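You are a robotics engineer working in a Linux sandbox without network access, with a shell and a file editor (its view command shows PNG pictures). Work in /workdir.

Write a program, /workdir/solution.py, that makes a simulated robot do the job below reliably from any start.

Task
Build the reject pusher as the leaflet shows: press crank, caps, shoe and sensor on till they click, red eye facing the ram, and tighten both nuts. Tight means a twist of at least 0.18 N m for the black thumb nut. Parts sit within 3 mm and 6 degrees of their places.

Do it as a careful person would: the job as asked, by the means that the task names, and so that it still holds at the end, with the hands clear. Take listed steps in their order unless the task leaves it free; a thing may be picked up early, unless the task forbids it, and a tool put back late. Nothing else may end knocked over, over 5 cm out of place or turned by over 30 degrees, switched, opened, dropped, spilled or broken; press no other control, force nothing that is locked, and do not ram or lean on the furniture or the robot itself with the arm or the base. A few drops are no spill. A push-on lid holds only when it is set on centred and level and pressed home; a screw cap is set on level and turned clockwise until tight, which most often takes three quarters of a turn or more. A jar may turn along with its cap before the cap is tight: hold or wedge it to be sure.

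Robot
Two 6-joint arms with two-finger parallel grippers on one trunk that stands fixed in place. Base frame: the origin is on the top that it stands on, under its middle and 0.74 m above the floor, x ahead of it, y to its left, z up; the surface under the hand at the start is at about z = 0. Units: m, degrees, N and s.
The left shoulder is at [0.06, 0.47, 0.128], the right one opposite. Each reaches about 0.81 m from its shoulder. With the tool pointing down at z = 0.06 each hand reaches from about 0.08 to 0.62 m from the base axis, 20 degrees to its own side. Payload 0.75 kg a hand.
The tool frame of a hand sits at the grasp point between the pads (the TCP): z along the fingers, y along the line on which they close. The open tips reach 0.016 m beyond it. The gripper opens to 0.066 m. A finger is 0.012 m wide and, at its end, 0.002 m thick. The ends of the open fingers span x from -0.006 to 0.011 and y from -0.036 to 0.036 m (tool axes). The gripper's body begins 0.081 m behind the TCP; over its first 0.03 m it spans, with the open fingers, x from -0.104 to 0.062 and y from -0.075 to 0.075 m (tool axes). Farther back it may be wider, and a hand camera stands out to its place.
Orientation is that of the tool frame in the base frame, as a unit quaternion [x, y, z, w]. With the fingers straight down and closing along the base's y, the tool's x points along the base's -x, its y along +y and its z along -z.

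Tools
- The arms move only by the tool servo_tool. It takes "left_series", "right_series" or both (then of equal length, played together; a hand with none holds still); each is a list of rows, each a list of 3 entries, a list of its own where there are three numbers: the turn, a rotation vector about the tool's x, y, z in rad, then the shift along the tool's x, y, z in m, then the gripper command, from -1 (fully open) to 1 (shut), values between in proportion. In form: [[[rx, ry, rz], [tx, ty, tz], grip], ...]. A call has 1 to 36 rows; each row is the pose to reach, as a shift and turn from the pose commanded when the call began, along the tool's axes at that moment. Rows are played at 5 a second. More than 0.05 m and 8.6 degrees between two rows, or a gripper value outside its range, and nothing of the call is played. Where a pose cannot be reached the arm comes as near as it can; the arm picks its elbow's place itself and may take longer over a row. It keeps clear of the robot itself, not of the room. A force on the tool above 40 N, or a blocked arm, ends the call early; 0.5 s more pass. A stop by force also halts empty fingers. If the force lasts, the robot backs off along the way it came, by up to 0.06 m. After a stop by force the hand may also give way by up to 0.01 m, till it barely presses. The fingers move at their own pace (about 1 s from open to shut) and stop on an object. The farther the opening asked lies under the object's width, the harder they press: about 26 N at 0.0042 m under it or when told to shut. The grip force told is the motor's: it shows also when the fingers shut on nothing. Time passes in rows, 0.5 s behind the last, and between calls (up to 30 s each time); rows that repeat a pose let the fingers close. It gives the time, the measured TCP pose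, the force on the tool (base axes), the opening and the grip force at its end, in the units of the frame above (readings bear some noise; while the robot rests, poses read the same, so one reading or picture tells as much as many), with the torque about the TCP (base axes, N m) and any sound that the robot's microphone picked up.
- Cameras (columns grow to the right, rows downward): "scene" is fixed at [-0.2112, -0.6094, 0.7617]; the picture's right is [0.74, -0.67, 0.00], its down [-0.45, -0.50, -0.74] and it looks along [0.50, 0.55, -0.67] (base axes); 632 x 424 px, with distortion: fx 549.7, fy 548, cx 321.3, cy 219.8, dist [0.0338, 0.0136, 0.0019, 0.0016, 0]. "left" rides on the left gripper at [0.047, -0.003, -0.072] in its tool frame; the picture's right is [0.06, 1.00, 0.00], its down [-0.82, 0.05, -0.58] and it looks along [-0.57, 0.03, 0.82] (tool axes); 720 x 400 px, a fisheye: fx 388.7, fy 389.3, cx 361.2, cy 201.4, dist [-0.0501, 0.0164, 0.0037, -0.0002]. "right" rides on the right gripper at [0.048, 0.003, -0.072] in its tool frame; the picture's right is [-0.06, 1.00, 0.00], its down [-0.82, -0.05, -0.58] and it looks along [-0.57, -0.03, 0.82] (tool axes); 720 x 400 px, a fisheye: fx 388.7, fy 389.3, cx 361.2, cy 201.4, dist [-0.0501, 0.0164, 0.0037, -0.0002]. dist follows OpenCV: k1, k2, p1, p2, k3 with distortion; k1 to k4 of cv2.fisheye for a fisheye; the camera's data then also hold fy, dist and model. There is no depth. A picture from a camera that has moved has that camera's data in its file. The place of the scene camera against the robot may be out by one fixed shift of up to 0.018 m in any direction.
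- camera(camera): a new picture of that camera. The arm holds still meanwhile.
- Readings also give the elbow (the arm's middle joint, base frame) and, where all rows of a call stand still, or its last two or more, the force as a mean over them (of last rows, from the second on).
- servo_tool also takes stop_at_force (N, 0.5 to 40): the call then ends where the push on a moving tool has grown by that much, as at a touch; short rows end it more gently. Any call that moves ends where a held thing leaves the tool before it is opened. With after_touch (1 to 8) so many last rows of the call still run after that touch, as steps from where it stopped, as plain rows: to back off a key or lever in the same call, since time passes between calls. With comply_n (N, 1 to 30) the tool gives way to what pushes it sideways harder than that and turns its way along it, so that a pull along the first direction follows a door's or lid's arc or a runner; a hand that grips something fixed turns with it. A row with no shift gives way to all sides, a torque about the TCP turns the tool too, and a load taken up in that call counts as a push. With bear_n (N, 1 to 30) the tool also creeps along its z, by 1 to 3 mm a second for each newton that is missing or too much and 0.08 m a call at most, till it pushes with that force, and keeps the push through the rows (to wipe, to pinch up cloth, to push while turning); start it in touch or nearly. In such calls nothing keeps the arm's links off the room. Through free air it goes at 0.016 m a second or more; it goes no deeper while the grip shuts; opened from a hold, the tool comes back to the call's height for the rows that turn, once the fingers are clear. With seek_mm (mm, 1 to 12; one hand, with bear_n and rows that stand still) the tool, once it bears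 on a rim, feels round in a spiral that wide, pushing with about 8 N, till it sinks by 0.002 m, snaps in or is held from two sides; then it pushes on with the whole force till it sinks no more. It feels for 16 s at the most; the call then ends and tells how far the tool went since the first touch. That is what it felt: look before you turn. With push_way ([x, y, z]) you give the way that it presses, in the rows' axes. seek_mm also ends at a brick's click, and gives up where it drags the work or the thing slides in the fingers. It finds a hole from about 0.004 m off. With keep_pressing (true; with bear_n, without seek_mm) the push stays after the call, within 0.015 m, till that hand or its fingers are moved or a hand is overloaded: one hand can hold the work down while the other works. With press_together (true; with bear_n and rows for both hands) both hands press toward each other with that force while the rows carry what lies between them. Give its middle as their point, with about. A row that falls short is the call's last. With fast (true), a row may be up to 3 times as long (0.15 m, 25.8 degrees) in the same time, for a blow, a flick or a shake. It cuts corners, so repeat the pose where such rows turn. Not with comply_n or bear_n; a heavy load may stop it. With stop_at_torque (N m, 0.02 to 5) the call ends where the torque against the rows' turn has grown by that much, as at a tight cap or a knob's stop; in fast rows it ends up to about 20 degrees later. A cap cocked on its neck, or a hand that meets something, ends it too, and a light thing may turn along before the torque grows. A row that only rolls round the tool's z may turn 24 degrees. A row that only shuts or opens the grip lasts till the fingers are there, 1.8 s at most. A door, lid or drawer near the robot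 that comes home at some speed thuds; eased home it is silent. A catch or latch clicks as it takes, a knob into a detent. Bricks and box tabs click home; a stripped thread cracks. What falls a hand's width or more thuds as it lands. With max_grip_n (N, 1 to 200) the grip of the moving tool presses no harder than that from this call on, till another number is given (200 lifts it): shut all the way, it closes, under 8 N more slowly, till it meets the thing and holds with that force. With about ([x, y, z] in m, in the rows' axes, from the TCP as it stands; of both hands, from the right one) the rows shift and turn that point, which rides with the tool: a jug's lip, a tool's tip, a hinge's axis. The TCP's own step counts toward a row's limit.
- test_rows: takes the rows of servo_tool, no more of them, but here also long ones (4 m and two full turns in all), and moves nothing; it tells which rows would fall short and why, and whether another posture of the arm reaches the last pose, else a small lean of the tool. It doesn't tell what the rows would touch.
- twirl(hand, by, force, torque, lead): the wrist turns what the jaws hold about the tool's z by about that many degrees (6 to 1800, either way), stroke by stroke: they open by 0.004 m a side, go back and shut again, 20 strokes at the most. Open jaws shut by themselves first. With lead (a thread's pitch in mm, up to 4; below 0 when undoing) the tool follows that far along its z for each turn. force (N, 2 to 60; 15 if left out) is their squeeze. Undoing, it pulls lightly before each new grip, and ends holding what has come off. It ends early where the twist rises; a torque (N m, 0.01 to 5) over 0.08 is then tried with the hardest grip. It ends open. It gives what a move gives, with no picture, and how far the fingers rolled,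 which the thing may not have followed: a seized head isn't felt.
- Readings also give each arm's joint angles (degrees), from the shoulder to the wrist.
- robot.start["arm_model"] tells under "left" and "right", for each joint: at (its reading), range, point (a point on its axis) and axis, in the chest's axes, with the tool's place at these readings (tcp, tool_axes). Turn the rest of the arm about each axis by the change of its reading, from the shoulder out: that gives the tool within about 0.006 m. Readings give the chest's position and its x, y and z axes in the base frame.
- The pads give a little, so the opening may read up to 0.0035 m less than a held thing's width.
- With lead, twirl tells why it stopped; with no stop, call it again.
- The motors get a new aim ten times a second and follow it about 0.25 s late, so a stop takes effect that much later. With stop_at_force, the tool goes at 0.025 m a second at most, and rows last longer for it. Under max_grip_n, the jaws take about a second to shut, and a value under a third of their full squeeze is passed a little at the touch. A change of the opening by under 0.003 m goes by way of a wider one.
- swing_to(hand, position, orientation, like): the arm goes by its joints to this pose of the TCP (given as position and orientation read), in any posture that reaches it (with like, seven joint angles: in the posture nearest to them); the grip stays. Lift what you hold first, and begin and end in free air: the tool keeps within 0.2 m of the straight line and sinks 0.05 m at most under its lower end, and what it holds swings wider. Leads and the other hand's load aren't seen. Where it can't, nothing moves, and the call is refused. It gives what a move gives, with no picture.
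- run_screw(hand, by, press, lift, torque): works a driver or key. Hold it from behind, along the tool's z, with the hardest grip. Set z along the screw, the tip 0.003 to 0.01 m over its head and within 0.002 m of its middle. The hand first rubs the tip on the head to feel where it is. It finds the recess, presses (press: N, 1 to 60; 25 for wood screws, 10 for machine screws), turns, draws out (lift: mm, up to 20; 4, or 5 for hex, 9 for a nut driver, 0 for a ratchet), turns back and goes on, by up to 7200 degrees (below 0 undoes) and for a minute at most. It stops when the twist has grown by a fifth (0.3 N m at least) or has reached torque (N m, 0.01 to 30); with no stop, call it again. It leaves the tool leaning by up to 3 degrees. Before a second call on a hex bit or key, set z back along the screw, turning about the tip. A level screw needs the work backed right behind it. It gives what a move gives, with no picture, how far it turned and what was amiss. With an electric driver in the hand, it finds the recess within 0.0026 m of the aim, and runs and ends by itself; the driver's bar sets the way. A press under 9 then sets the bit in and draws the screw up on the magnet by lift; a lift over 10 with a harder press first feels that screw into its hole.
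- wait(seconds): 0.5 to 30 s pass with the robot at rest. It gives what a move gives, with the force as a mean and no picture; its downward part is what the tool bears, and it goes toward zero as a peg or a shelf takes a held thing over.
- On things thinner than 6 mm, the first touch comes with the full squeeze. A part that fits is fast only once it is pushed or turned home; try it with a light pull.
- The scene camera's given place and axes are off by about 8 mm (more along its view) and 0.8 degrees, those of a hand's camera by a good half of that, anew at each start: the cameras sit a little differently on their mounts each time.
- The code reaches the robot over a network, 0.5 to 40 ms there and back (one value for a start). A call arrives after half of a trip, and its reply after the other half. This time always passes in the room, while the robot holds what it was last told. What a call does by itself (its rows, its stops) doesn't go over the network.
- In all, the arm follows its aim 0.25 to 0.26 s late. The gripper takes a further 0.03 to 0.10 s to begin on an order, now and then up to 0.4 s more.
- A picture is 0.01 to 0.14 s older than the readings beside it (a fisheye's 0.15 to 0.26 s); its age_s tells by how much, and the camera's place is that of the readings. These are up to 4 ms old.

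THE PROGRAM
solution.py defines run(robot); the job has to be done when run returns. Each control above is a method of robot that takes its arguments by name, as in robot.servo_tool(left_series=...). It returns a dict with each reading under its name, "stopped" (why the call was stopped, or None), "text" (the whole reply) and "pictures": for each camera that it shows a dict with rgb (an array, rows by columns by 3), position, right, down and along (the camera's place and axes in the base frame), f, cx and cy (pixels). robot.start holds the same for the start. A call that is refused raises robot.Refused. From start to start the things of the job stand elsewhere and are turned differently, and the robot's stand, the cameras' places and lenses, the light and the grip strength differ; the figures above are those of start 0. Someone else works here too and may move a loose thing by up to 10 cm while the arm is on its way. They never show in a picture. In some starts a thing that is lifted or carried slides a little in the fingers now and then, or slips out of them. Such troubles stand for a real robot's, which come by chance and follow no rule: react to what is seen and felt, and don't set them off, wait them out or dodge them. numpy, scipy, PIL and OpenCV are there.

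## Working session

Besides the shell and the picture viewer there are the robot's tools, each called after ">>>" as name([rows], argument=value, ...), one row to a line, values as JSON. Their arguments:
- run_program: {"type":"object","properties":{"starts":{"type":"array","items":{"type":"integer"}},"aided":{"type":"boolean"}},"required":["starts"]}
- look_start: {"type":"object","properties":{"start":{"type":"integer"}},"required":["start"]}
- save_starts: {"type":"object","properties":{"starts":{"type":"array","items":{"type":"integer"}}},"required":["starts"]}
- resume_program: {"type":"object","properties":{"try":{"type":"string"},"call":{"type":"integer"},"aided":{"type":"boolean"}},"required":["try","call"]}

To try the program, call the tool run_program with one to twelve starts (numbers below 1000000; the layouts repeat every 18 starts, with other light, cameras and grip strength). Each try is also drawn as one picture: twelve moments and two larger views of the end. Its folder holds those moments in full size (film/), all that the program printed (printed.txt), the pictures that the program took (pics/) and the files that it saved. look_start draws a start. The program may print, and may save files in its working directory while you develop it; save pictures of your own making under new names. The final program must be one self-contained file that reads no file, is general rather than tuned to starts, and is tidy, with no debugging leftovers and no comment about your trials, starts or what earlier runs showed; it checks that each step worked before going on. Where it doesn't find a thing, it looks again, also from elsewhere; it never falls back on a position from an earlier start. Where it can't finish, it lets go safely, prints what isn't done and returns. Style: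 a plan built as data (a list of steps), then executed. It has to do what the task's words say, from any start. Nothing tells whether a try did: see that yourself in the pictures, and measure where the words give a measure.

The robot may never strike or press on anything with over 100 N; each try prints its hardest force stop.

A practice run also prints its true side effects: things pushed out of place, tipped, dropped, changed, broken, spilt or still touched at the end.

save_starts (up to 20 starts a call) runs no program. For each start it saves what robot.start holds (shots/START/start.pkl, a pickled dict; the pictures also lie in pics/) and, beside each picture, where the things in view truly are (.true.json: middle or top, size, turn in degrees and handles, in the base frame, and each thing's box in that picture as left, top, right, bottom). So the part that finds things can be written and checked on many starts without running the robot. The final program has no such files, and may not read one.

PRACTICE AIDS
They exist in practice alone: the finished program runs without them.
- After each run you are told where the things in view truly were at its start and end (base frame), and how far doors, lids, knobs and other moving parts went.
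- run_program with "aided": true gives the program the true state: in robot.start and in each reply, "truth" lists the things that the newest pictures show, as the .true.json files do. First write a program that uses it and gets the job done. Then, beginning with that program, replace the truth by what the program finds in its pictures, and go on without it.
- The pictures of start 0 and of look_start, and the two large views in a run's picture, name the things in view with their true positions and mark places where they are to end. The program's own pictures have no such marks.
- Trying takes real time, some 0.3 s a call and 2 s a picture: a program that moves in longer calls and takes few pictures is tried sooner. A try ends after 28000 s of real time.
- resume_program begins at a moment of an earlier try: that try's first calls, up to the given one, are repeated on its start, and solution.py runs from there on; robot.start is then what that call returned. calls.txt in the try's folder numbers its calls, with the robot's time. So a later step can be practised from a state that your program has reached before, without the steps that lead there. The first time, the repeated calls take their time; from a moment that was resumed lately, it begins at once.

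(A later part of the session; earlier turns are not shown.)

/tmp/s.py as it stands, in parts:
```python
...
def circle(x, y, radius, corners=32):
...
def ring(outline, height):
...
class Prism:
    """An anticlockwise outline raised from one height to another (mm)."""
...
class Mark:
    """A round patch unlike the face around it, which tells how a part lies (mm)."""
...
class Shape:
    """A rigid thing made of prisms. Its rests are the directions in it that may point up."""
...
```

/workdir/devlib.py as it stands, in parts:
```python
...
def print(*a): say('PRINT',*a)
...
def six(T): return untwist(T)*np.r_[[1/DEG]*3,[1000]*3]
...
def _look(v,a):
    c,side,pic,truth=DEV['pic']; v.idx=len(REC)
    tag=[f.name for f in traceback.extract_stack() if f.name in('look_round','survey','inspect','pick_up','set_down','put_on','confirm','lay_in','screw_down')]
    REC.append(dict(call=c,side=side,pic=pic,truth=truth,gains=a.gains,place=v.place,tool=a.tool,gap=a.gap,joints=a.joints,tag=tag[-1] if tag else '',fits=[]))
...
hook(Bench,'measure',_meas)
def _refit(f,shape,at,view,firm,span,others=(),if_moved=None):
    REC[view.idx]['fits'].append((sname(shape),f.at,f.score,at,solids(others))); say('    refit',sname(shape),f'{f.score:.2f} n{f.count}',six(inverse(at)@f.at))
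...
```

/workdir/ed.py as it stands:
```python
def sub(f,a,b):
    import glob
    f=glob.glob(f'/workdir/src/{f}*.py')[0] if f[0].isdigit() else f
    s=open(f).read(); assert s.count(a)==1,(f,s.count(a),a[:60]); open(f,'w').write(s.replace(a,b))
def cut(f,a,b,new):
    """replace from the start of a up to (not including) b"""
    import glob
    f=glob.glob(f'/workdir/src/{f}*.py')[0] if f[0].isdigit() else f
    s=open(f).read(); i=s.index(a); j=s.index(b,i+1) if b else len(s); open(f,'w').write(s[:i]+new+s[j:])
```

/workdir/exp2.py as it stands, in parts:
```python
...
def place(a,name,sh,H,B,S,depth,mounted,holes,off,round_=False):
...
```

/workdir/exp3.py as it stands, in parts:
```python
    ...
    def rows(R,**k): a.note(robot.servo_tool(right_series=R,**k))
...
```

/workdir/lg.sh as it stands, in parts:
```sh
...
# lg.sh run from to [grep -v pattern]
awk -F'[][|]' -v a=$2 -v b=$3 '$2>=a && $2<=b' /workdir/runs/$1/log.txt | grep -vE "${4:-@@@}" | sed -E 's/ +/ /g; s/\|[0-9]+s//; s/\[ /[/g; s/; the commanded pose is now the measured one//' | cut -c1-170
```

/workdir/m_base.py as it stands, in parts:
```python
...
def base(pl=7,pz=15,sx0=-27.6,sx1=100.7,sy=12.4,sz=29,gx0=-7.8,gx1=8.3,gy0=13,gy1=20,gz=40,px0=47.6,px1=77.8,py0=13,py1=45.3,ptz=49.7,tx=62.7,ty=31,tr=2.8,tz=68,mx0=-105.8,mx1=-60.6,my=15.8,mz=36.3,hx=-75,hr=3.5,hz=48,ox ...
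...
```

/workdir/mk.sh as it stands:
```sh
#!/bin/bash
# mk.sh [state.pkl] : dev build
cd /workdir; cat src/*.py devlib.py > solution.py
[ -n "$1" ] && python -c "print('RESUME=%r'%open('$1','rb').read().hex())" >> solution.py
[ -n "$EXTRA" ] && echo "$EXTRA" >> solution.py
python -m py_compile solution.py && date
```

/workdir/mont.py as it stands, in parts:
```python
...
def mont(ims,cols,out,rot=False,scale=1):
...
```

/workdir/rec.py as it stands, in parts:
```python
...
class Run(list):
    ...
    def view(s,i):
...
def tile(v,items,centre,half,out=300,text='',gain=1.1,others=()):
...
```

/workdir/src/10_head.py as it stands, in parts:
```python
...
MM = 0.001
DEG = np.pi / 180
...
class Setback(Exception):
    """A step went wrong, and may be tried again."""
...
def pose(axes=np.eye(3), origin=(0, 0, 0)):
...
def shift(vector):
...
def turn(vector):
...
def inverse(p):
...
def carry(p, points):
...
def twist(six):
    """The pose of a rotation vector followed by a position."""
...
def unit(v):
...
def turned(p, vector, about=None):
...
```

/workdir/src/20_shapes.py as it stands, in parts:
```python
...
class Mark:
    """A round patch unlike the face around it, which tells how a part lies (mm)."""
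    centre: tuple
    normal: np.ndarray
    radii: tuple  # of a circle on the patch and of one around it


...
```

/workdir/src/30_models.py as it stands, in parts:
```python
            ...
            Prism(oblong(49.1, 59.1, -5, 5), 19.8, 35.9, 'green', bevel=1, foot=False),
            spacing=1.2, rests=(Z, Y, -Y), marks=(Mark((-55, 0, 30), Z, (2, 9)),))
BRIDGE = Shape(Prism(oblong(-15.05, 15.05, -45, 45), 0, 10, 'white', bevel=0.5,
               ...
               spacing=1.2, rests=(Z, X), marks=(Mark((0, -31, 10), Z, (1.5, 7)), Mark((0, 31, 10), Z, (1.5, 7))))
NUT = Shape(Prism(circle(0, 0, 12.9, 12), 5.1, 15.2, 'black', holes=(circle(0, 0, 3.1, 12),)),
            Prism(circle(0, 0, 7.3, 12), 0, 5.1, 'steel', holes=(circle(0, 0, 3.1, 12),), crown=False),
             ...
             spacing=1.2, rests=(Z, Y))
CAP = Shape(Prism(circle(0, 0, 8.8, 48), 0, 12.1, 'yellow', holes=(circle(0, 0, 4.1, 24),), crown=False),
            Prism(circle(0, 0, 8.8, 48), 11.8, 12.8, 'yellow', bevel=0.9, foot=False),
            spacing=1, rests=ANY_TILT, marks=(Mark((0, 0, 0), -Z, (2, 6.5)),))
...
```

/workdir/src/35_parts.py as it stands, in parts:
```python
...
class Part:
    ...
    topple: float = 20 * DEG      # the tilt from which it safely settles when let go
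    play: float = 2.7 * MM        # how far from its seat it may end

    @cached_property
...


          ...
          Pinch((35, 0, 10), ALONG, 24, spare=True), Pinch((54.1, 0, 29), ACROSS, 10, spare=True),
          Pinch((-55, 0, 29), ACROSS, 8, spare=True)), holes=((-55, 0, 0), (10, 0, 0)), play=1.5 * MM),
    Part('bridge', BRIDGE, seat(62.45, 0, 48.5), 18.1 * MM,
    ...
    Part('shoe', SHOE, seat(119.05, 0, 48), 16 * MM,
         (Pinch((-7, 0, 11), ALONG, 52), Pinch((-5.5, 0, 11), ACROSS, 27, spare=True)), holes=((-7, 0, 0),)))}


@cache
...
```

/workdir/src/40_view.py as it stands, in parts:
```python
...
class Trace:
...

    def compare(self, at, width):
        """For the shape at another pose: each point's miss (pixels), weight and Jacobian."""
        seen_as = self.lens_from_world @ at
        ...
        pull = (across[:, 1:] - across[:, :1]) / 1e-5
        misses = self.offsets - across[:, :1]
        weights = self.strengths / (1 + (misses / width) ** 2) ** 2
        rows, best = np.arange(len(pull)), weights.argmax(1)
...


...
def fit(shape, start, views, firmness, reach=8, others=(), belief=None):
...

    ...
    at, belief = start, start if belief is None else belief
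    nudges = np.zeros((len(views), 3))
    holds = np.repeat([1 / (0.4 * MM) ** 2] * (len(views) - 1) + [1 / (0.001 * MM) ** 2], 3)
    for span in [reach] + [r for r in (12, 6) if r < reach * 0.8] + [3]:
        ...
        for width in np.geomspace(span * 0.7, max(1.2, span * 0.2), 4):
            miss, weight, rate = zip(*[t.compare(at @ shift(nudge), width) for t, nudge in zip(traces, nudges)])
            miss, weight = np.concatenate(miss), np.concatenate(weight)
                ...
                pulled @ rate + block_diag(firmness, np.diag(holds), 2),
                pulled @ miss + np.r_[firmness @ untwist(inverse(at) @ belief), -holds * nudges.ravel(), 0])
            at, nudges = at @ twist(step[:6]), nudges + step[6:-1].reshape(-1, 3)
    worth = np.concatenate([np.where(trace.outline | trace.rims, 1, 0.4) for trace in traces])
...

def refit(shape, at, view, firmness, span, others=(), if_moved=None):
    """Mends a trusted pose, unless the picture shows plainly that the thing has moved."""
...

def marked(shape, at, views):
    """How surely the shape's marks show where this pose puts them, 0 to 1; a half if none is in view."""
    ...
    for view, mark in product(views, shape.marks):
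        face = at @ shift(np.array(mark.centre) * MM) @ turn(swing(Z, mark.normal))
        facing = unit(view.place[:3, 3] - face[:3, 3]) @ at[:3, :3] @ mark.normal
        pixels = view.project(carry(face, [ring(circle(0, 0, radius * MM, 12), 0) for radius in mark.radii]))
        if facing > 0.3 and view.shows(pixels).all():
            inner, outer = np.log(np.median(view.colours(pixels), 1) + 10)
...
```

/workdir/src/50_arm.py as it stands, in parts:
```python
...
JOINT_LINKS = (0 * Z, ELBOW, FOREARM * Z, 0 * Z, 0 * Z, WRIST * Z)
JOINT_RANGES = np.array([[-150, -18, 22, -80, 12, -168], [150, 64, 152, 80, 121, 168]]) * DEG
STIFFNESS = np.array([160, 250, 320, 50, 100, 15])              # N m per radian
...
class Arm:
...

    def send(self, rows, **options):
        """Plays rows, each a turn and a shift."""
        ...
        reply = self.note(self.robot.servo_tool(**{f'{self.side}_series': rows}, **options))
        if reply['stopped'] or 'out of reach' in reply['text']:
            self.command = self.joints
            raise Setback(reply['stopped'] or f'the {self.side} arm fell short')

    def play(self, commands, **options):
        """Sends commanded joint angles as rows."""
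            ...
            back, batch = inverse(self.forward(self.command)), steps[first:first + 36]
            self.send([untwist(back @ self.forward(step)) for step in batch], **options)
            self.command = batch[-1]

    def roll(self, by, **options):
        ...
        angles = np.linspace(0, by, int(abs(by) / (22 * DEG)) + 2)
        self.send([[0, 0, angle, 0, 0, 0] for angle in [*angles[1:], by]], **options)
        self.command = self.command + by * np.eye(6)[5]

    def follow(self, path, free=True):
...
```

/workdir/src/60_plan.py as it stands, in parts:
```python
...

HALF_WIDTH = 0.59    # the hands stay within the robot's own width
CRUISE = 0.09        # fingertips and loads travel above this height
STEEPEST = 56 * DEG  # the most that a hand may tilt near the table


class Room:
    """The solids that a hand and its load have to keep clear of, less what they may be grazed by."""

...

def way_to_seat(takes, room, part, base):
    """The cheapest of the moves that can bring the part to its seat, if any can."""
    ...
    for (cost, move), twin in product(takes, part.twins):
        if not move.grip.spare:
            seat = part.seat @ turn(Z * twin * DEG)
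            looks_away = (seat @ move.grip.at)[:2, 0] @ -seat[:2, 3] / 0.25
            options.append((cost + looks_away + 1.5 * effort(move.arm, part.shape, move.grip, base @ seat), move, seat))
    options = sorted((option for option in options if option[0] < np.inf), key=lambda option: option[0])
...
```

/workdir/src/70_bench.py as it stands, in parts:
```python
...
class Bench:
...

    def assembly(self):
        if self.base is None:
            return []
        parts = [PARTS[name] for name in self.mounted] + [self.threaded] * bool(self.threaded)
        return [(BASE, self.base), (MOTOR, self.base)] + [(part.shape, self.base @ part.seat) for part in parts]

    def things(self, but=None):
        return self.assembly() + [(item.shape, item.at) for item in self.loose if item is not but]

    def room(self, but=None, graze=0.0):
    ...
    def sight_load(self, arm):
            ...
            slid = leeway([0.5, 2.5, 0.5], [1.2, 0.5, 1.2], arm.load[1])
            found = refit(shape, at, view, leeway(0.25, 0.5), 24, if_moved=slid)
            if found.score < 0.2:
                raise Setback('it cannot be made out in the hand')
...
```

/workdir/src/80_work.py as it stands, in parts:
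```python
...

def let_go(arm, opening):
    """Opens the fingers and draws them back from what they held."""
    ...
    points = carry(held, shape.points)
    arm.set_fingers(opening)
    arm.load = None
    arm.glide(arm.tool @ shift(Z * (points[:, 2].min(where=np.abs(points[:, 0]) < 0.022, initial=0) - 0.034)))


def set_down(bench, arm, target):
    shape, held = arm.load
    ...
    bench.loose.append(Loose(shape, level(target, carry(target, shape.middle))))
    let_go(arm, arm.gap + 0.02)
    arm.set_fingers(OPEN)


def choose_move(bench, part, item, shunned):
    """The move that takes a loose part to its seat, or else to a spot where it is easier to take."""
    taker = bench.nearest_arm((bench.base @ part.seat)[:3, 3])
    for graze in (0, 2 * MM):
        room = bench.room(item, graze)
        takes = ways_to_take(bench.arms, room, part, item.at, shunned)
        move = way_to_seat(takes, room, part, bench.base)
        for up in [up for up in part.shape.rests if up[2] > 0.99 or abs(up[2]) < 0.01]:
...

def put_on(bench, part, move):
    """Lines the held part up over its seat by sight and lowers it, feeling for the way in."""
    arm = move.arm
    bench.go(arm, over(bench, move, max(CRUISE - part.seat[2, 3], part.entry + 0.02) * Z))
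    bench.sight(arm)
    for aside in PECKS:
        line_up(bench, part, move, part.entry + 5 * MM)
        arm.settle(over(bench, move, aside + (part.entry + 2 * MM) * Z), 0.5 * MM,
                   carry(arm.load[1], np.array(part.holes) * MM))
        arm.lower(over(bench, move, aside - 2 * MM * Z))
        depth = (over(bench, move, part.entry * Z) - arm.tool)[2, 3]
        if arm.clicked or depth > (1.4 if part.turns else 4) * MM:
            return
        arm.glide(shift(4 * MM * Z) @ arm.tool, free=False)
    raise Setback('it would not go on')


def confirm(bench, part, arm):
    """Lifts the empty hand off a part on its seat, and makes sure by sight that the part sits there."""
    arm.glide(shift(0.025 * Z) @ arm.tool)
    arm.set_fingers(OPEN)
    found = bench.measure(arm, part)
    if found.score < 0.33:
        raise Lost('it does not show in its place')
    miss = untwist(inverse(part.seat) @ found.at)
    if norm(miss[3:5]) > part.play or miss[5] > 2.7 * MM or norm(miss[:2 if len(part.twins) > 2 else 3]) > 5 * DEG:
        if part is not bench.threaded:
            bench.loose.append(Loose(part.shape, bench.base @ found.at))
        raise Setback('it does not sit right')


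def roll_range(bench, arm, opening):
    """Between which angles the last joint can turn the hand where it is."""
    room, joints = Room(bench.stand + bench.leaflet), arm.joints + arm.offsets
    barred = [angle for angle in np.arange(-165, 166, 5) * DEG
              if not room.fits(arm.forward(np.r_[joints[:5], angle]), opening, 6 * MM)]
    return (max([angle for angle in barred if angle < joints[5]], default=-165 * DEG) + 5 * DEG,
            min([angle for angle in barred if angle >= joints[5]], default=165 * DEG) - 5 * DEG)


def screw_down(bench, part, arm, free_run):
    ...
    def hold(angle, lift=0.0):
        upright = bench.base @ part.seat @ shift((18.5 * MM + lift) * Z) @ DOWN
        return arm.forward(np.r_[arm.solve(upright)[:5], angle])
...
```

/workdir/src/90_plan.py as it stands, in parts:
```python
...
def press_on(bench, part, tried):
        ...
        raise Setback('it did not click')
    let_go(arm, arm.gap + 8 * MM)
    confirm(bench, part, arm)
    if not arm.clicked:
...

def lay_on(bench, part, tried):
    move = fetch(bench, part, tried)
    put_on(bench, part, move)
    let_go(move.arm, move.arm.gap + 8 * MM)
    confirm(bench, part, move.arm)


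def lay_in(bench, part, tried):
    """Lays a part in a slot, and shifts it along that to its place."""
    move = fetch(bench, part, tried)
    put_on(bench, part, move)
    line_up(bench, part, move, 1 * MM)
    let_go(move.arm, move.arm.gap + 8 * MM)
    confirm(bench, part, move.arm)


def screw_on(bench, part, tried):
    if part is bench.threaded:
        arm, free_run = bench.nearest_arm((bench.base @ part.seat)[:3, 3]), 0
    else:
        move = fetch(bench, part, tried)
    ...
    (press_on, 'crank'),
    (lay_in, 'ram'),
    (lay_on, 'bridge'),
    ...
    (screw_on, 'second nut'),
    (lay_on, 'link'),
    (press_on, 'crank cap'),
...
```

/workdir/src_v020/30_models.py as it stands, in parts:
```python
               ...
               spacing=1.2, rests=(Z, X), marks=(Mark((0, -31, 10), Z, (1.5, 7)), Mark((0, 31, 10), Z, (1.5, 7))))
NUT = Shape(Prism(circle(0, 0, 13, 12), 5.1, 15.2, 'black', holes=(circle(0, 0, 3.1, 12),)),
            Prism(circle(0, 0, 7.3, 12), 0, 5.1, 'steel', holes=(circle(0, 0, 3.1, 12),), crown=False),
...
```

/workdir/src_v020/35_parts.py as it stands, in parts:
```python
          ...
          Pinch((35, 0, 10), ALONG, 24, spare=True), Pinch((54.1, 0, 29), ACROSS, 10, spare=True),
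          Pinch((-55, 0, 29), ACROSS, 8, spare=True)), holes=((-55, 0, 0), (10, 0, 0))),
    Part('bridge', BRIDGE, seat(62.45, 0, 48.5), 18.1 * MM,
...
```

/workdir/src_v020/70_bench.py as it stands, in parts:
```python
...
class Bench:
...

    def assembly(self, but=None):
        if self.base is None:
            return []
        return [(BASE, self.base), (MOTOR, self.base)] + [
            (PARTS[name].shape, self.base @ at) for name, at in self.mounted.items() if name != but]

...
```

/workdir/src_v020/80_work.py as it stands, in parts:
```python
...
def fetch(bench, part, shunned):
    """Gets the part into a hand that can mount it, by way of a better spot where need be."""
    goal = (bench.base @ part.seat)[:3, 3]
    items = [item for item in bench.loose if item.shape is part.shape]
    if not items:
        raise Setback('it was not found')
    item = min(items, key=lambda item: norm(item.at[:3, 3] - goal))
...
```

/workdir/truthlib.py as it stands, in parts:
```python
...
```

View /workdir/v/a.png

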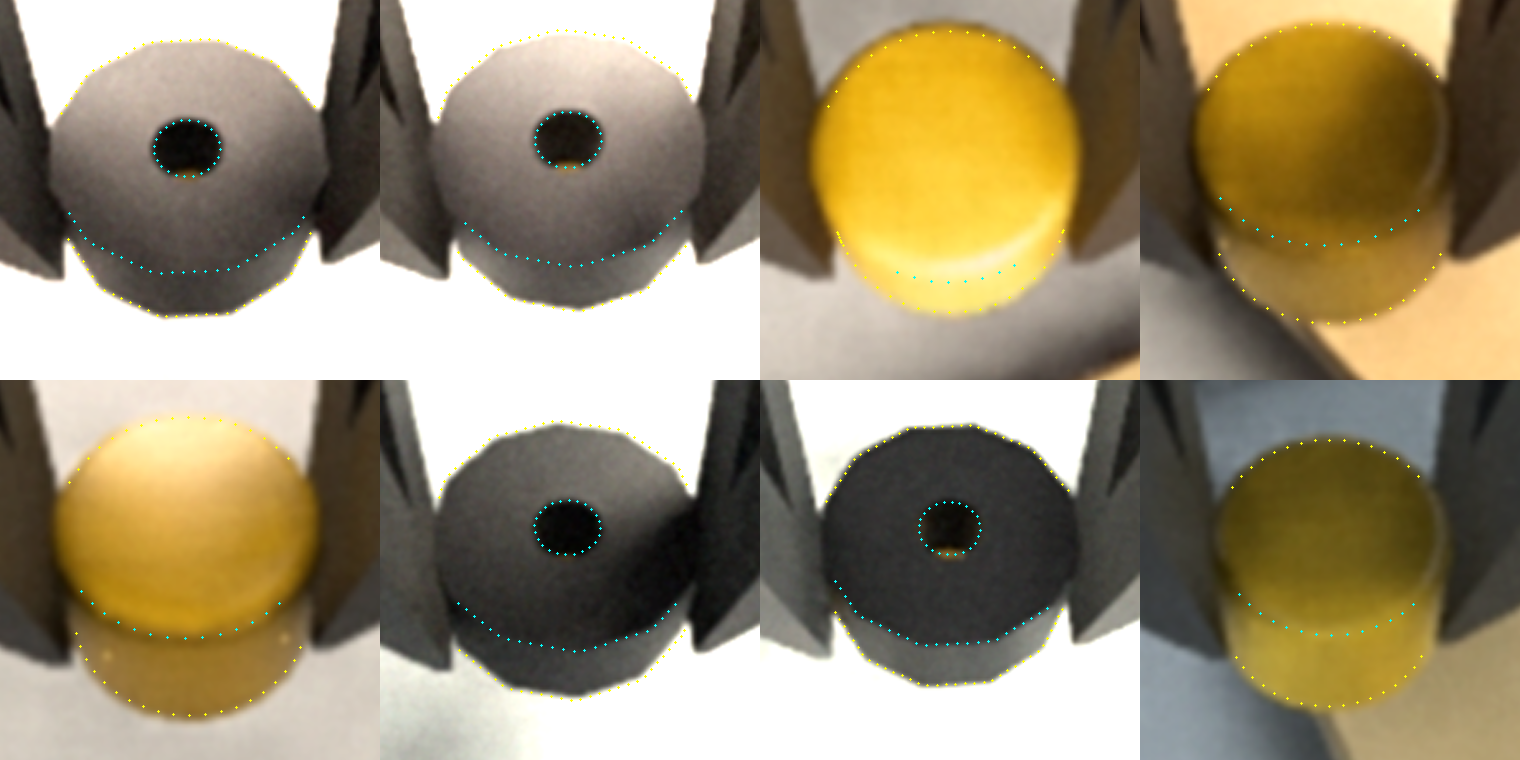

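```bash
cd /workdir && cat > /tmp/e.py <<'E'
import sys; sys.path.insert(0,'/workdir')
from ed import *
sub('30','''NUT = Shape(Prism(circle(0, 0, 12.9, 12), 5.1, 15.2, 'black',''','''NUT = Shape(Prism(circle(0, 0, 13, 12), 5.1, 15.2, 'black',''')
sub('30','''Prism(circle(0, 0, 8.8, 48), 0, 12.1,''','''Prism(circle(0, 0, 9, 48), 0, 12.2,''')
sub('30','''Prism(circle(0, 0, 8.8, 48), 11.8, 12.8, 'yellow', bevel=0.9''','''Prism(circle(0, 0, 9, 48), 11.9, 12.9, 'yellow', bevel=0.9''')
sub('40','''    def compare(self, at, width):
        """For the shape at another pose: each point's miss (pixels), weight and Jacobian."""''','''    def compare(self, at, swell, width):
        """For another pose, with the outline swollen by so many pixels: each point's miss, weight and Jacobian."""''')
sub('40','misses = self.offsets - across[:, :1]\n','misses = self.offsets - across[:, :1] - swell * self.outline[:, None]\n')
sub('40','    nudges = np.zeros((len(views), 3))\n','    nudges, swell = np.zeros((len(views), 3)), 0.0\n')
sub('40','''zip(*[t.compare(at @ shift(nudge), width) for t, nudge in zip(traces, nudges)])''','''zip(*[t.compare(at @ shift(n), swell, width) for t, n in zip(traces, nudges)])''')
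sub('40','''-holds * nudges.ravel(), 0])
            at, nudges = at @ twist(step[:6]), nudges + step[6:-1].reshape(-1, 3)''','''-holds * nudges.ravel(), -2 * swell])
            at, nudges, swell = at @ twist(step[:6]), nudges + step[6:-1].reshape(-1, 3), swell + step[-1]''')
cut('40','def refit(','def marked(','''def refit(shape, at, view, firmness, span, others=(), if_moved=None, guesses=()):
    """Mends a trusted pose, unless the picture shows plainly that the thing has moved."""
    near = fit(shape, at, [view], firmness, 8, others)
    moved = hunt(shape, [at, *guesses], view, span, firmness if if_moved is None else if_moved, others, at)
    return moved if moved.score > near.score + 0.05 + 4 / (moved.count + 1) else near


''')
sub('70','''            found = refit(shape, at, view, leeway(0.25, 0.5), 24, if_moved=slid)
''','''            tipped = [arm.tool @ turned(arm.load[1], Y * angle * DEG, PAD) for angle in (-8, -4, 4, 8)]
            found = refit(shape, at, view, leeway(0.25, 0.5), 24, if_moved=slid, guesses=tipped)
''')
sub('devlib.py','others=(),if_moved=None):','others=(),**k):')
E
python /tmp/e.py; cat > /tmp/t.py <<'E'
import sys; sys.path.insert(0,'/workdir')
from rec import *
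R=Run('022_start4'); V=[R.view(i) for i in (63,64)]; part=PARTS['ram']
for v,i in zip(V,(63,64)): v.place=inverse(R[i]['fits'][0][1])@v.place
ims=[]
for h in (0,4,8):
  for yaw in (0,180):
    f=fit(RAM,shift(Z*h*MM)@part.seat@turn(Z*yaw*DEG),V,leeway(1,3),12,[(built(('sensor','crank')),pose())]); print(h,yaw,round(f.score,2),round(marked(RAM,f.at,V),2),six(inverse(part.seat)@f.at))
    if h==0: ims+=[tile(v,[(RAM,f.at)],carry(f.at,RAM.middle),150,380) for v in V]
mont(ims,4,'/workdir/v/a.png')
E
python /tmp/t.py;  python slidet.py '020*,022*' | sed -E 's/ +/ /g' | awk '$7-$5>$9' | cut -c1-150
```

```text
0 0 0.72 0.32 [-0.84  0.02 -0.07  2.71  0.46  0.14]
0 180 0.6 0.7 [  0.07   2.47 179.97   2.61   0.31   0.18]
4 0 0.72 0.31 [-0.83  0.03 -0.07  2.7   0.46  0.16]
4 180 0.59 0.68 [  0.1    2.53 179.96   2.68   0.3    0.2 ]
8 0 0.71 0.26 [-0.56  0.07 -0.09  2.57  0.48  0.28]
8 180 0.59 0.68 [  0.08   2.41 179.97   2.65   0.31   0.27]
020_start1 37 SENSOR near 0.47 mv 0.57 thr 0.09 px 0.5 0.3 jump [ 0.6 0.2 0. -0.4 0.5 1. ] err near [ 1.1 -1.2 -2.4] mv [ 0.9 -0.8 -1.7] tilt 1 1 0
020_start1 38 SENSOR near 0.60 mv 0.75 thr 0.09 px 1.8 1.3 jump [-0.1 3.1 -0. -1.8 -0.4 0.4] err near [ 1.6 -0.1 -0.4] mv [1.5 0.6 0. ] tilt 0 3 2
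020_start1 106 LINK near 0.62 mv 0.79 thr 0.07 px 0.6 0.5 jump [-0.1 -2.7 -0. -0.5 -0.2 1.1] err near [ 1.4 0.7 -1. ] mv [ 1.1 -0.1 -0.2] tilt 1 3 2
020_start15 38 SENSOR near 0.72 mv 0.84 thr 0.09 px 0.6 0.6 jump [ 1.4 0.2 0.1 0. -0.1 -0.6] err near [ 1.9 3.7 -0.6] mv [ 1.4 3.6 -1.4] tilt 0 1 1
020_start15 39 SENSOR near 0.81 mv 0.92 thr 0.09 px 0.6 0.5 jump [-1.8 -0.1 -0.3 -0.1 0.2 1.3] err near [ 1.7 2.9 -2.4] mv [ 2.4 3. -1. ] tilt 1 2 2
020_start16 37 SENSOR near 0.66 mv 0.84 thr 0.09 px 0.9 0.9 jump [-0.7 -2.3 -0. 0.5 -0.4 -0.7] err near [0.7 0.2 0.6] mv [ 0.7 0.2 -0.2] tilt 2 1 1
020_start16 122 LINK near 0.52 mv 0.79 thr 0.07 px 1.8 1.8 jump [-0.1 -5.3 0. -0.5 0. 0. ] err near [-2.9 -0.9 -1.6] mv [-2.3 1. -0.2] tilt 1 6 5
020_start16 126 LINK near 0.59 mv 0.75 thr 0.07 px 1.3 1.3 jump [-0.1 -4. -0.1 -0.6 -0.1 -0.5] err near [-2.9 -0.5 -1.6] mv [-1.9 1.1 -1. ] tilt 2 5 5
020_start16 129 LINK near 0.60 mv 0.80 thr 0.07 px 0.8 0.8 jump [ 0.1 -3. 0. -0.8 -0. -0.3] err near [-2.3 -0.8 -0.8] mv [-1.5 0.6 -0.5] tilt 1 4 3
020_start9 38 SENSOR near 0.75 mv 0.86 thr 0.10 px 0.2 0.1 jump [-7.1 -0.2 -0.1 0.1 -3.9 0.1] err near [ 6.7 -3.8 -2.5] mv [ 7.8 -5.3 -2.5] tilt 0 7 1
020_start9 39 SENSOR near 0.70 mv 0.85 thr 0.10 px 0.1 0.0 jump [-7.2 -0.2 -0.1 0.3 -3.8 0.1] err near [ 7.5 -3.2 -3.3] mv [ 8.7 -4.6 -3.3] tilt 0 7 1
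020_start9 54 RAM near 0.58 mv 0.72 thr 0.08 px 1.0 0.5 jump [-0.1 -2.1 -0.2 -0.8 -0.4 -0.5] err near [-0.7 0.6 -0.2] mv [ 0.4 0.3 -0.7] tilt 4 3 4
020_start9 92 NUT near 0.52 mv 0.68 thr 0.09 px 1.1 0.9 jump [ 2.3 -3.7 -0. 0.9 0.7 -0.1] err near [-0. -0.2 -0.5] mv [ 0.1 -0.1 -0.4] tilt 1 4 1
022_start0 58 RAM near 0.50 mv 0.64 thr 0.08 px 1.7 1.6 jump [ 0.1 2.9 0.8 0.6 0.3 -2.1] err near [-0.7 3.9 1. ] mv [-0.4 2.7 -1.3] tilt 0 3 3
022_start0 59 RAM near 0.48 mv 0.60 thr 0.08 px 1.5 1.5 jump [ 0.4 3.5 0.5 1.5 0.3 -1.6] err near [-0.8 4.1 1. ] mv [-0.4 2.2 -0.5] tilt 1 4 3
022_start0 60 RAM near 0.43 mv 0.51 thr 0.08 px 2.7 2.7 jump [ 0.1 1.6 -0.4 0.9 -0.7 -1.3] err near [-0.3 3.9 -0.7] mv [-1.1 3. -1.8] tilt 0 2 1
022_start0 182 LINK near 0.44 mv 0.80 thr 0.08 px 3.3 2.9 jump [-0.1 3.8 0.2 -0.4 -0. 0.8] err near [-0.5 0.2 -1.2] mv [-0.4 0. -0.2] tilt 1 3 5
022_start0 186 LINK near 0.52 mv 0.71 thr 0.08 px 0.9 0.9 jump [ 0. 4.2 -0.1 0.1 -0. -0. ] err near [-0.4 -2.6 0.3] mv [-0.2 -1. -0.6] tilt 0 4 5
022_start0 192 LINK near 0.45 mv 0.72 thr 0.08 px 3.6 3.3 jump [ 0. -4.6 -0.3 1.7 -0.1 -0.3] err near [-0.4 -0.8 -1. ] mv [-0.1 0. -0.9] tilt 0 5 4
022_start0 209 LINK near 0.41 mv 0.74 thr 0.08 px 4.2 3.8 jump [ 0.1 6.2 0.2 0. -0. 0.5] err near [-0.9 -0.9 -0.9] mv [-0.7 -0.5 -0.2] tilt 1 6 7
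022_start0 210 LINK near 0.61 mv 0.71 thr 0.08 px 0.5 0.5 jump [ 0. 2.9 -0.4 -0.2 0. 0.1] err near [-0.5 -1.3 -0.4] mv [-0.4 -0.1 -0.8] tilt 1 2 3
022_start4 58 RAM near 0.37 mv 0.66 thr 0.06 px 4.8 4.8 jump [-0.5 5.1 -0.2 -1.5 -0.4 -1.9] err near [-0.5 1.6 2.6] mv [-0.6 2.2 1.1] tilt 0 5 5
022_start4 59 RAM near 0.30 mv 0.56 thr 0.06 px 4.0 3.8 jump [-0.3 4.2 -0.2 -1.5 -0.2 -3.4] err near [-0.7 0.9 2.7] mv [-0.9 1.2 0.3] tilt 0 4 4
```

View /workdir/v/a.png

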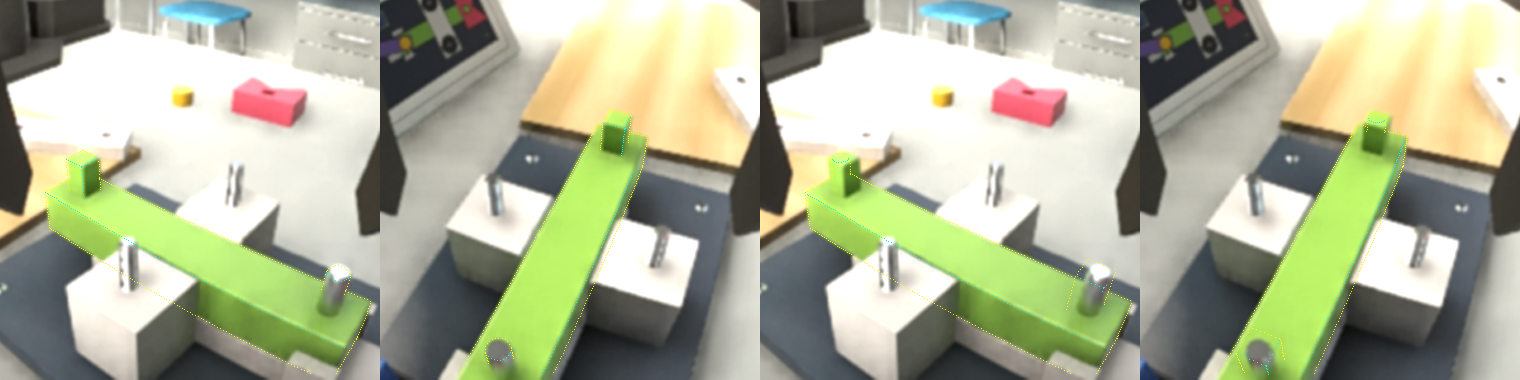

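```bash
cd /workdir && cat > /tmp/e.py <<'E'
import sys; sys.path.insert(0,'/workdir')
from ed import *
sub('20','''    radii: tuple  # of a circle on the patch and of one around it
''','''    radii: tuple               # of a circle on the patch and of one on the face
    beside: tuple = (0, 0, 0)  # how far from the patch the second circle is centred
''')
sub('20','A round patch unlike the face around it','A round patch unlike the face near it')
sub('30','Mark((-55, 0, 30), Z, (2, 9))','Mark((-55, 0, 35), Z, (2, 8), (25, 0, -15))')
sub('40','''        face = at @ shift(np.array(mark.centre) * MM) @ turn(swing(Z, mark.normal))
        facing = unit(view.place[:3, 3] - face[:3, 3]) @ at[:3, :3] @ mark.normal
        pixels = view.project(carry(face, [ring(circle(0, 0, radius * MM, 12), 0) for radius in mark.radii]))
''','''        face = shift(mark.centre) @ turn(swing(Z, mark.normal))
        facing = unit(view.place[:3, 3] - carry(at, face[:3, 3] * MM)) @ at[:3, :3] @ mark.normal
        circles = carry(face, [ring(circle(0, 0, radius, 12), 0) for radius in mark.radii]) + [[0 * Z], [mark.beside]]
        pixels = view.project(carry(at, circles * MM))
''')
sub('50','''        if reply['stopped'] or 'out of reach' in reply['text']:
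            self.command = self.joints
            raise Setback(reply['stopped'] or f'the {self.side} arm fell short')
''','''        if reply['stopped']:
            self.command = self.joints
            raise Setback(reply['stopped'])
        if 'out of reach' in reply['text']:
            self.command = self.solve(self.forward(self.command) @ twist(np.r_[rows[-1][0], rows[-1][1]]))
            raise Setback(f'the {self.side} arm fell short')
''')
E
python /tmp/e.py; cat idt.py; grep -h "out of reach" runs/*/log.txt | cut -c1-260 | sort | uniq | head -20
```

```text
# re-run identify on recorded close-ups and compare with the truth
from rec import *
from truthlib import short
def truth_of(R,idx,name,mid):
    T=[t for i in idx for t in (R[i]['truth'] or []) if short(t['name'])==name.lower()]
    return min(T,key=lambda t:norm(t['centre']-mid)) if T else None
def redo(R,i):
    n,foot,idx,others,yaw=R[i]['ident']; V=[R.view(k) for k in idx]; sh=globals()[n]
    f=identify(sh,foot,V,30,solids(others),yaw); mid=carry(f.at,sh.middle)
    return sh,n,V,f,mid,truth_of(R,idx,n,mid)
if __name__=='__main__':
  ims=[]
  for d in sorted(sum([glob.glob('runs/'+p) for p in sys.argv[1].split(',')],[])):
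    R=Run(d[5:]); seen=set()
    for i,r in enumerate(R):
        if 'ident' in r and (len(sys.argv)<3 or r['ident'][0] in sys.argv[2]):
            key=(r['ident'][0],*np.round(r['ident'][1][:2]/.02))
            if key in seen: continue
            seen.add(key); t0=time.time(); sh,n,V,f,mid,t=redo(R,i)
            print(d[5:],i,n,f'{f.score:.2f} m{marked(sh,f.at,V):.2f} tilt {between(f.at[:3,2],Z)/DEG:.0f}/{t and t["tilt"]} yaw {heading(f.at[:3,0])/DEG:.1f}/{t and t["yaw"]}',t and (mid-t['centre'])*1000,f'{time.time()-t0:.1f}s')
            ims+=[tile(v,[(sh,f.at)],mid,int(min(200,30+sh.radius*2600)),200,f'{d[14:]} {i}') for v in V]
  mont(ims,6,'v/a.png')
[1342|2043s|p248]   ~ right hand out of reach, approached as far as the arm can: row 1 (row 1: the arm can't take that pose from this posture; short by 0.0 m and 3.0 degree
[663|1155s|p136]   ~ right hand out of reach, approached as far as the arm can: row 2 (row 2: the arm would meet the robot's body; short by 0.015 m and 0.0 degrees)
right [ 0.097 -0.295  0.17 ] [-21.1 -11.6 -75.1] ['right hand out of reach, approached as far as the arm can: row 1 (row 1: joint 6 at its end (1 is at the shoulder); short by 0.005 m and 7.0 degrees)']
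right [ 0.097 -0.325  0.047] [-28.6  26.8  -0.5] ["right hand out of reach, approached as far as the arm can: row 2 (row 2: the arm would meet the robot's body; short by 0.006 m and 8.0 degrees)"]
right [ 0.127 -0.295  0.047] [-58.6  -3.4  -0.5] ["right hand out of reach, approached as far as the arm can: row 1 (row 1: the arm would meet the robot's body; short by 0.003 m and 8.0 degrees)"]
right [ 0.252 -0.308  0.044] [-24.4 -20.7  -4.2] ['right hand out of reach, approached as far as the arm can: row 9 (row 9: joint 6 at its end (1 is at the shoulder); short by 0.003 m and 4.0 degrees)']
right [ 0.252 -0.388  0.044] [-46.6  16.3 -12.7] ["right hand out of reach, approached as far as the arm can: row 3 (row 3: the arm would meet the robot's body; short by 0.004 m and 3.0 degrees)"]
```

```bash
cd /workdir && cat > /tmp/e.py <<'E'
import sys; sys.path.insert(0,'/workdir')
from ed import *
cut('50','    def send(','    def play(','''    def send(self, rows, command, **options):
        """Plays rows, each a turn and a shift, that end at these commanded joint angles."""
        rows = [[row[:3], row[3:], self.grip] for row in np.round(rows, 7).tolist()]
        reply = self.note(self.robot.servo_tool(**{f'{self.side}_series': rows}, **options))
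        self.command = self.joints if reply['stopped'] else command
        if reply['stopped'] or 'out of reach' in reply['text']:
            raise Setback(reply['stopped'] or f'the {self.side} arm fell short')

''')
sub('50','''for step in batch], **options)
            self.command = batch[-1]
''','''for step in batch], batch[-1])
''')
sub('50','def play(self, commands, **options):','def play(self, commands):')
sub('50','''        self.send([[0, 0, angle, 0, 0, 0] for angle in [*angles[1:], by]], **options)
        self.command = self.command + by * np.eye(6)[5]
''','''        rows = [[0, 0, angle, 0, 0, 0] for angle in [*angles[1:], by]]
        self.send(rows, self.command + by * np.eye(6)[5], **options)
''')
sub('35','''    play: float = 2.7 * MM        # how far from its seat it may end
''','')
sub('35',''', holes=((-55, 0, 0), (10, 0, 0)), play=1.5 * MM),''',''', holes=((-55, 0, 0), (10, 0, 0))),''')
sub('35','''holes=((-7, 0, 0),)))}
''','''holes=((-7, 0, 0),)))}
RAM_PIN = replace(PARTS['ram'], pinches=PARTS['ram'].pinches[-1:])
''')
sub('60','''CRUISE = 0.09 ''','''STEADY_REACH = 0.54  # farther out from its shoulder, a hand moves less exactly
CRUISE = 0.09 ''')
sub('70','''        return self.assembly() + [(item.shape, item.at) for item in self.loose if item is not but]
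''','''        return self.assembly(but) + [(item.shape, item.at) for item in self.loose if item is not but]
''')
sub('70','''    def assembly(self):
        if self.base is None:
            return []
        parts = [PARTS[name] for name in self.mounted] + [self.threaded] * bool(self.threaded)
''','''    def assembly(self, but=None):
        if self.base is None:
            return []
        parts = [part for part in (*map(PARTS.get, self.mounted), self.threaded) if part not in (None, but)]
''')
sub('80','''    taker = bench.nearest_arm((bench.base @ part.seat)[:3, 3])
    for graze''','''    goal = (bench.base @ part.seat)[:3, 3]
    taker = bench.nearest_arm(goal)
    steady = [taker] + [arm for arm in bench.arms if norm((goal - arm.shoulder)[:2]) < STEADY_REACH]
    for graze''')
sub('80','way_to_seat(takes, room, part, bench.base)','way_to_seat([take for take in takes if take[1].arm in steady], room, part, bench.base)')
cut('80','def put_on(','def confirm(','''def put_on(bench, part, move):
    """Lines the held part up over its seat by sight and lowers it, feeling for the way in.

    A nut goes on so short a way that, in doubt, the height of its stud is felt too.
    """
    arm, pecks, stud_top = move.arm, list(PECKS), 0
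    if part.turns:
        pecks.insert(1, 4.5 * MM * (move.seat @ move.grip.at)[:3, 1])
    bench.go(arm, over(bench, move, max(CRUISE - part.seat[2, 3], part.entry + 0.02) * Z))
    bench.sight(arm)
    for aside in pecks:
        line_up(bench, part, move, part.entry + 5 * MM)
        arm.settle(over(bench, move, aside + (part.entry + 3 * MM) * Z), 0.5 * MM,
                   carry(arm.load[1], np.array(part.holes) * MM))
        arm.lower(over(bench, move, aside - 2 * MM * Z))
        height, rim = arm.tool[2, 3], over(bench, move, part.entry * Z)[2, 3]
        stud_top = max(stud_top, height, rim)
        if arm.clicked or height < (stud_top - 2 * MM if part.turns else rim - 0.45 * part.entry):
            return
        arm.glide(shift(4 * MM * Z) @ arm.tool, free=False)
    raise Setback('it would not go on')


def centre_ram(bench):
    """Shifts the ram along its slide by closing the fingers where its pin belongs, unless that is covered."""
    arm = bench.nearest_arm(bench.base[:3, 3])
    for _, move in ways_to_take([arm], bench.room(PARTS['ram']), RAM_PIN, bench.base @ RAM_PIN.seat)[:1]:
        tools = [RAM_PIN.seat @ at for at in (drawn_back(RAM, move.grip, 0.02), move.grip.at)]
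        bench.go(arm, bench.base @ tools[0])
        arm.set_fingers(move.opening)
        for within in (1 * MM, 0.4 * MM):
            bench.mend_base(arm.look(), [(RAM, bench.base @ RAM_PIN.seat)] * ('ram' not in bench.mounted))
            arm.settle(bench.base @ tools[1], within)
        arm.set_fingers(0)
        pinched = abs(arm.gap - move.grip.width) < 4 * MM
        arm.set_fingers(move.opening)
        arm.glide(bench.base @ tools[0])
        arm.set_fingers(OPEN)
        if not pinched:
            raise Setback("the fingers missed the ram's pin")
    return arm


def stand_off(arm):
    arm.glide(shift(0.025 * Z) @ arm.tool)
    arm.set_fingers(OPEN)


''')
sub('80','''    """Lifts the empty hand off a part on its seat, and makes sure by sight that the part sits there."""
    arm.glide(shift(0.025 * Z) @ arm.tool)
    arm.set_fingers(OPEN)
''','''    """Makes sure by sight that a part sits on its seat."""
''')
sub('80','''    if norm(miss[3:5]) > part.play or miss[5] > 2.7 * MM or''','''    if max(norm(miss[3:5]), miss[5]) > 2.7 * MM or''')
sub('80','''def stand_off(arm):
    arm.glide(shift(0.025 * Z) @ arm.tool)
    arm.set_fingers(OPEN)


''','')
cut('80','def let_go(','def set_down(','''def let_go(arm, by=8 * MM):
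    """Opens the fingers by that much, draws them back from what they held, and opens them fully."""
    shape, held = arm.load
    points = carry(held, shape.points)
    arm.set_fingers(arm.gap + by)
    arm.load = None
    arm.glide(arm.tool @ shift(Z * (points[:, 2].min(where=np.abs(points[:, 0]) < 0.022, initial=0) - 0.05)))
    arm.set_fingers(OPEN)


''')
sub('80','''    let_go(arm, arm.gap + 0.02)
    arm.set_fingers(OPEN)
''','''    let_go(arm, 0.02)
''')
sub('80','shift((18.5 * MM + lift) * Z)','shift((22.5 * MM + lift) * Z)')
sub('80','''                arm.set_fingers(opening)
                return
''','''                arm.set_fingers(opening)
                arm.glide(shift(0.03 * Z) @ arm.tool)
                arm.set_fingers(OPEN)
                return
''')
sub('90','    let_go(arm, arm.gap + 8 * MM)\n','    let_go(arm)\n')
cut('90','def lay_on(','def screw_on(','''def lay_on(bench, part, tried):
    move = fetch(bench, part, tried)
    put_on(bench, part, move)
    let_go(move.arm)
    confirm(bench, part, move.arm)


def lay_in_slide(bench, part, tried):
    move = fetch(bench, part, tried)
    put_on(bench, part, move)
    let_go(move.arm)
    confirm(bench, part, centre_ram(bench))


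def lay_on_pins(bench, part, tried):
    centre_ram(bench)
    lay_on(bench, part, tried)


''')
sub('90',"(lay_in, 'ram')","(lay_in_slide, 'ram')")
sub('90',"(lay_on, 'link')","(lay_on_pins, 'link')")
sub('devlib.py',"'lay_in',","'centre_ram',")
E
python /tmp/e.py; (python sim.py "range(9)" & python sim.py "range(9,18)"; wait) | sed -E 's/ +/ /g'; python idt.py '020*,022*' RAM
```

```text
0: | cap Rw18>[0.14 0.03]t0 L | cap Rw18>[0.14 0.02]t0 L 19s 344.4
9: | sensor L30/30 | ram L11/15 | bridge R7/15w30>[0.13 0.12]t0 L | nut Rw26>[0.14 0.1 ]t0 L | nut R15/15w26>[0.16 0.13]t0 L | cap R10/0w18>[0.14 0.1 ]t90 L37/33w18>[0.16 0.13]t20 L | shoe R9/15w52>[0.14 0.13]t0 L 33s 435.8
1: | ram Lw24>[ 0.11 -0.02]t0 R | nut R6/0w26>[ 0.39 -0.39]t90 R37/38w26>[ 0.39 -0.4 ]t15 R | cap L29/30 | shoe R15/15w27>[ 0.41 -0.37]t0 R 20s 384.4
10: | cap Rw18>[0.16 0.03]t0 L | cap R15/15w18>[0.16 0.02]t0 L 21s 339.8
2: | ram Lw24>[ 0.13 -0. ]t0 R | nut R15/15w26>[ 0.39 -0.42]t0 R 20s 339.4
11: | sensor L15/15 | ram Lw24>[ 0.14 -0.03]t0 R | cap Rw18>[0.13 0.02]t0 L 19s 327.2
3: | crank L15/15 | ram Lw24>[ 0.09 -0.1 ]t0 ERR the left arm has no free way | nut R3/30w26>[ 0.34 -0.12]t15 R | cap R15/15w18>[0.09 0.08]t0 L | cap R15/15 22s 305.4
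12: | crank L15/15 | bridge R30/30w30>[0.16 0.15]t0 L | nut Rw26>[0.11 0.1 ]t0 L | nut R15/15w26>[0.14 0.12]t0 L | shoe Rw52>[0.08 0.1 ]t0 L 23s 393.0
4: | ram Lw24>[ 0.11 -0.1 ]t0 R | cap Rw18>[0.11 0.03]t0 L 22s 345.2
13: | ram Lw24>[ 0.16 -0. ]t0 R | nut R15/15w26>[ 0.39 -0.42]t0 R | cap Rw18>[0.16 0.02]t0 L 20s 362.4
5: | crank L15/15 | ram Lw24>[ 0.16 -0.03]t0 R | cap R35/33w18>[0.16 0.05]t20 L | cap Rw18>[0.16 0.02]t0 L 20s 350.4
14: | ram Lw24>[ 0.14 -0.05]t0 R | cap Rw18>[0.16 0.03]t0 L 19s 314.0
6: | sensor L0/0w14>[0.43 0.3 ]t90 L37/45w14>[0.44 0.3 ]t8 L15/15 | ram Lw24>[ 0.14 -0.07]t0 R | cap Rw18>[0.18 0.03]t0 L | cap R15/15w18>[0.16 0.03]t0 L 22s 413.8
15: | sensor L15/15 | ram R24/33w8>[ 0.12 -0.1 ]t20 R | cap Rw18>[0.14 0.02]t0 L | shoe R15/15 16s 330.0
7: | crank L15/15 | ram Lw24>[ 0.11 -0.02]t0 R | cap Rw18>[0.09 0.08]t0 L 24s 336.0
16: | sensor L15/15 | crank L15/15w60>[ 0.29 -0.08]t0 R | nut R15/15w26>[0.29 0.08]t0 L | shoe R4/15w27>[0.31 0.07]t0 L 21s 377.2
8: | ram Lw10>[ 0.13 -0.03]t0 R | cap Rw18>[0.13 0.02]t0 L 20s 323.4
17: | crank L15/15 | ram L15/15 | nut R15/15w26>[ 0.39 -0.43]t0 R | nut R15/15w26>[ 0.38 -0.43]t0 R | cap L15/15 | cap Rw18>[0.16 0.02]t0 L 21s 364.6
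020_start1 53 RAM 0.85 m0.94 tilt 5/5 yaw 128.2/128.0 [3.57 0.89 0.2 ] 1.7s
020_start15 54 RAM 0.78 m0.84 tilt 77/77 yaw -1.4/-2.0 [ 2.63 -2.6   0.82] 1.9s
020_start16 61 RAM 0.87 m0.91 tilt 0/0 yaw 17.1/18.0 [ 7.59 -0.62 -0.04] 1.6s
020_start5 52 RAM 0.88 m0.94 tilt 6/6 yaw 64.5/64.0 [-2.84  4.79 -0.32] 1.4s
020_start6 67 RAM 0.84 m0.91 tilt 7/7 yaw -119.6/-119.0 [ 9.25 -0.91  0.89] 1.4s
020_start9 51 RAM 0.77 m0.90 tilt 5/4 yaw 159.9/160.0 [ 6.52 -2.25  0.44] 1.6s
022_start0 54 RAM 0.90 m0.94 tilt 0/0 yaw 118.1/118.0 [-0.73  0.38 -1.02] 1.9s
022_start0 66 RAM 0.88 m0.94 tilt 0/0 yaw -87.7/-88.0 [-1.25 -0.12  0.33] 2.3s
022_start4 54 RAM 0.83 m0.92 tilt 0/0 yaw -43.0/-43.0 [ 0.83  4.01 -0.25] 1.9s
022_start4 67 RAM 0.90 m0.94 tilt 0/0 yaw -93.5/-94.0 [0.2  2.11 0.75] 2.1s
```

```bash
cd /workdir && cat > /tmp/e.py <<'E'
import sys; sys.path.insert(0,'/workdir')
from ed import *
cut('60','HALF_WIDTH =','class Room','''HALF_WIDTH = 0.59        # the hands stay within the robot's own width
CRUISE = 0.09            # fingertips and loads travel above this height
STEEPEST = 56 * DEG      # the most that a hand may tilt near the table
STEADY_ELBOW = 57 * DEG  # with its elbow bent less, an arm moves less exactly


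''')
sub('80','''    goal = (bench.base @ part.seat)[:3, 3]
    taker = bench.nearest_arm(goal)
    steady = [taker] + [arm for arm in bench.arms if norm((goal - arm.shoulder)[:2]) < STEADY_REACH]
''','''    taker = bench.nearest_arm((bench.base @ part.seat)[:3, 3])
''')
sub('80','way_to_seat([take for take in takes if take[1].arm in steady], room, part, bench.base)','way_to_seat(takes, room, part, bench.base, taker)')
sub('60','def way_to_seat(takes, room, part, base):','def way_to_seat(takes, room, part, base, nearest):')
sub('60','''        if not move.grip.spare:
            seat = part.seat @ turn(Z * twin * DEG)
''','''        seat = part.seat @ turn(Z * twin * DEG)
        if not move.grip.spare and (move.arm is nearest or move.arm.solve(base @ seat @ move.grip.at)[2] > STEADY_ELBOW):
''')
sub('50','[[-150, -18, 22,','[[-150, -18, 42,')
E
python /tmp/e.py; (python dbg.py "range(9)" & python sim.py "range(9,18)"; wait) | sed -E 's/ +/ /g'
```

```text
0: | cap R27/30 | cap R15/15 12s 293.6
9: | sensor L30/30 | ram L11/15 | bridge R22/30 | nut Rw26>[0.09 0.07]t0 L | nut R15/15w26>[0.16 0.12]t0 L | cap R10/0w18>[0.08 0.07]t90 L30/40w18>[0.13 0.1 ]t20 L | shoe R23/30 27s 397.8
1: | bridge R15/15 | nut R6/0w26>[ 0.39 -0.39]t90 R37/38w26>[ 0.39 -0.4 ]t15 R | cap R13/15 | shoe R15/15w27>[ 0.41 -0.37]t0 R 18s 343.0
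10: | cap R30/30 | cap R15/15 11s 294.4
2: | nut R15/15w26>[ 0.39 -0.42]t0 R 17s 316.6
11: | sensor L15/15 | cap R30/30 10s 287.2
3: | crank L15/15 | nut R3/30w26>[ 0.34 -0.12]t15 R | cap R15/15 | cap R15/15 16s 296.2
12: | crank L15/15 | bridge R30/30 | nut Rw26>[0.09 0.07]t0 L | nut R15/15w26>[0.14 0.12]t0 L | shoe R30/30 21s 344.4
4: | ram L15/15 | cap R15/15 14s 302.0
13: | ram Lw24>[ 0.16 -0. ]t0 R | nut R15/15w26>[ 0.39 -0.42]t0 R | cap R30/30 16s 340.2
5: | crank L15/15 | cap R35/33w18>[0.16 0.05]t20 L | cap R15/15 14s 308.8
14: | ram Lw24>[ 0.14 -0.05]t0 R | cap R15/15 14s 305.6
6: | sensor L0/0w14>[0.43 0.3 ]t90 L37/45w14>[0.44 0.3 ]t8 L15/15 | cap R30/30 | cap R15/15 13s 352.4
15: | sensor L15/15 | ram R24/33w8>[ 0.12 -0.1 ]t20 R | cap R15/15 | shoe R15/15 12s 316.4
7: | crank L15/15 | cap R15/15 13s 291.4
16: | sensor L15/15w14>[ 0.26 -0.08]t0 R | crank L15/15w60>[ 0.28 -0.08]t0 R | nut R15/15w26>[0.28 0.08]t0 L | shoe R18/15 16s 398.2
8: | ram Lw10>[ 0.14 -0.02]t0 R | cap R15/15 15s 305.4
17: | crank L15/15 | ram L15/15 | nut R15/15w26>[ 0.39 -0.43]t0 R | nut R15/15w26>[ 0.38 -0.43]t0 R | cap L15/15 | cap R15/15 21s 336.2
```

```bash
cd /workdir && awk 'length>120{print FILENAME": "FNR}' src/*.py; EXTRA="TRIES=4" ./mk.sh; cat > sum.sh <<'E'
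#!/bin/bash
# sum.sh 023 : one short line per step
for d in /workdir/runs/$1*; do echo; echo -n "== ${d##*/}:"; grep -E "STEP|PRINT|UNSETTLED|CRASH|HOOK|END|lowered|pick " $d/log.txt | sed -E 's/; the commanded pose is now the measured one//' | awk -F'[][|]' '
/STEP/{split($5,a," "); printf " |%s@%s", a[2], $2; next} /lowered/{printf "."; next} / pick /{split($5,a," "); printf " %s", toupper(substr(a[2],1,1)); next} /UNSETTLED/{printf "u"; next} /END/{printf " END %s", $3; next} {printf "\n      !![%s %s]%s ", $2, $4, substr($5,1,120)}'; done; echo
E
chmod +x sum.sh
```

```text
src/60_plan.py: 102
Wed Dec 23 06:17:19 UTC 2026
```

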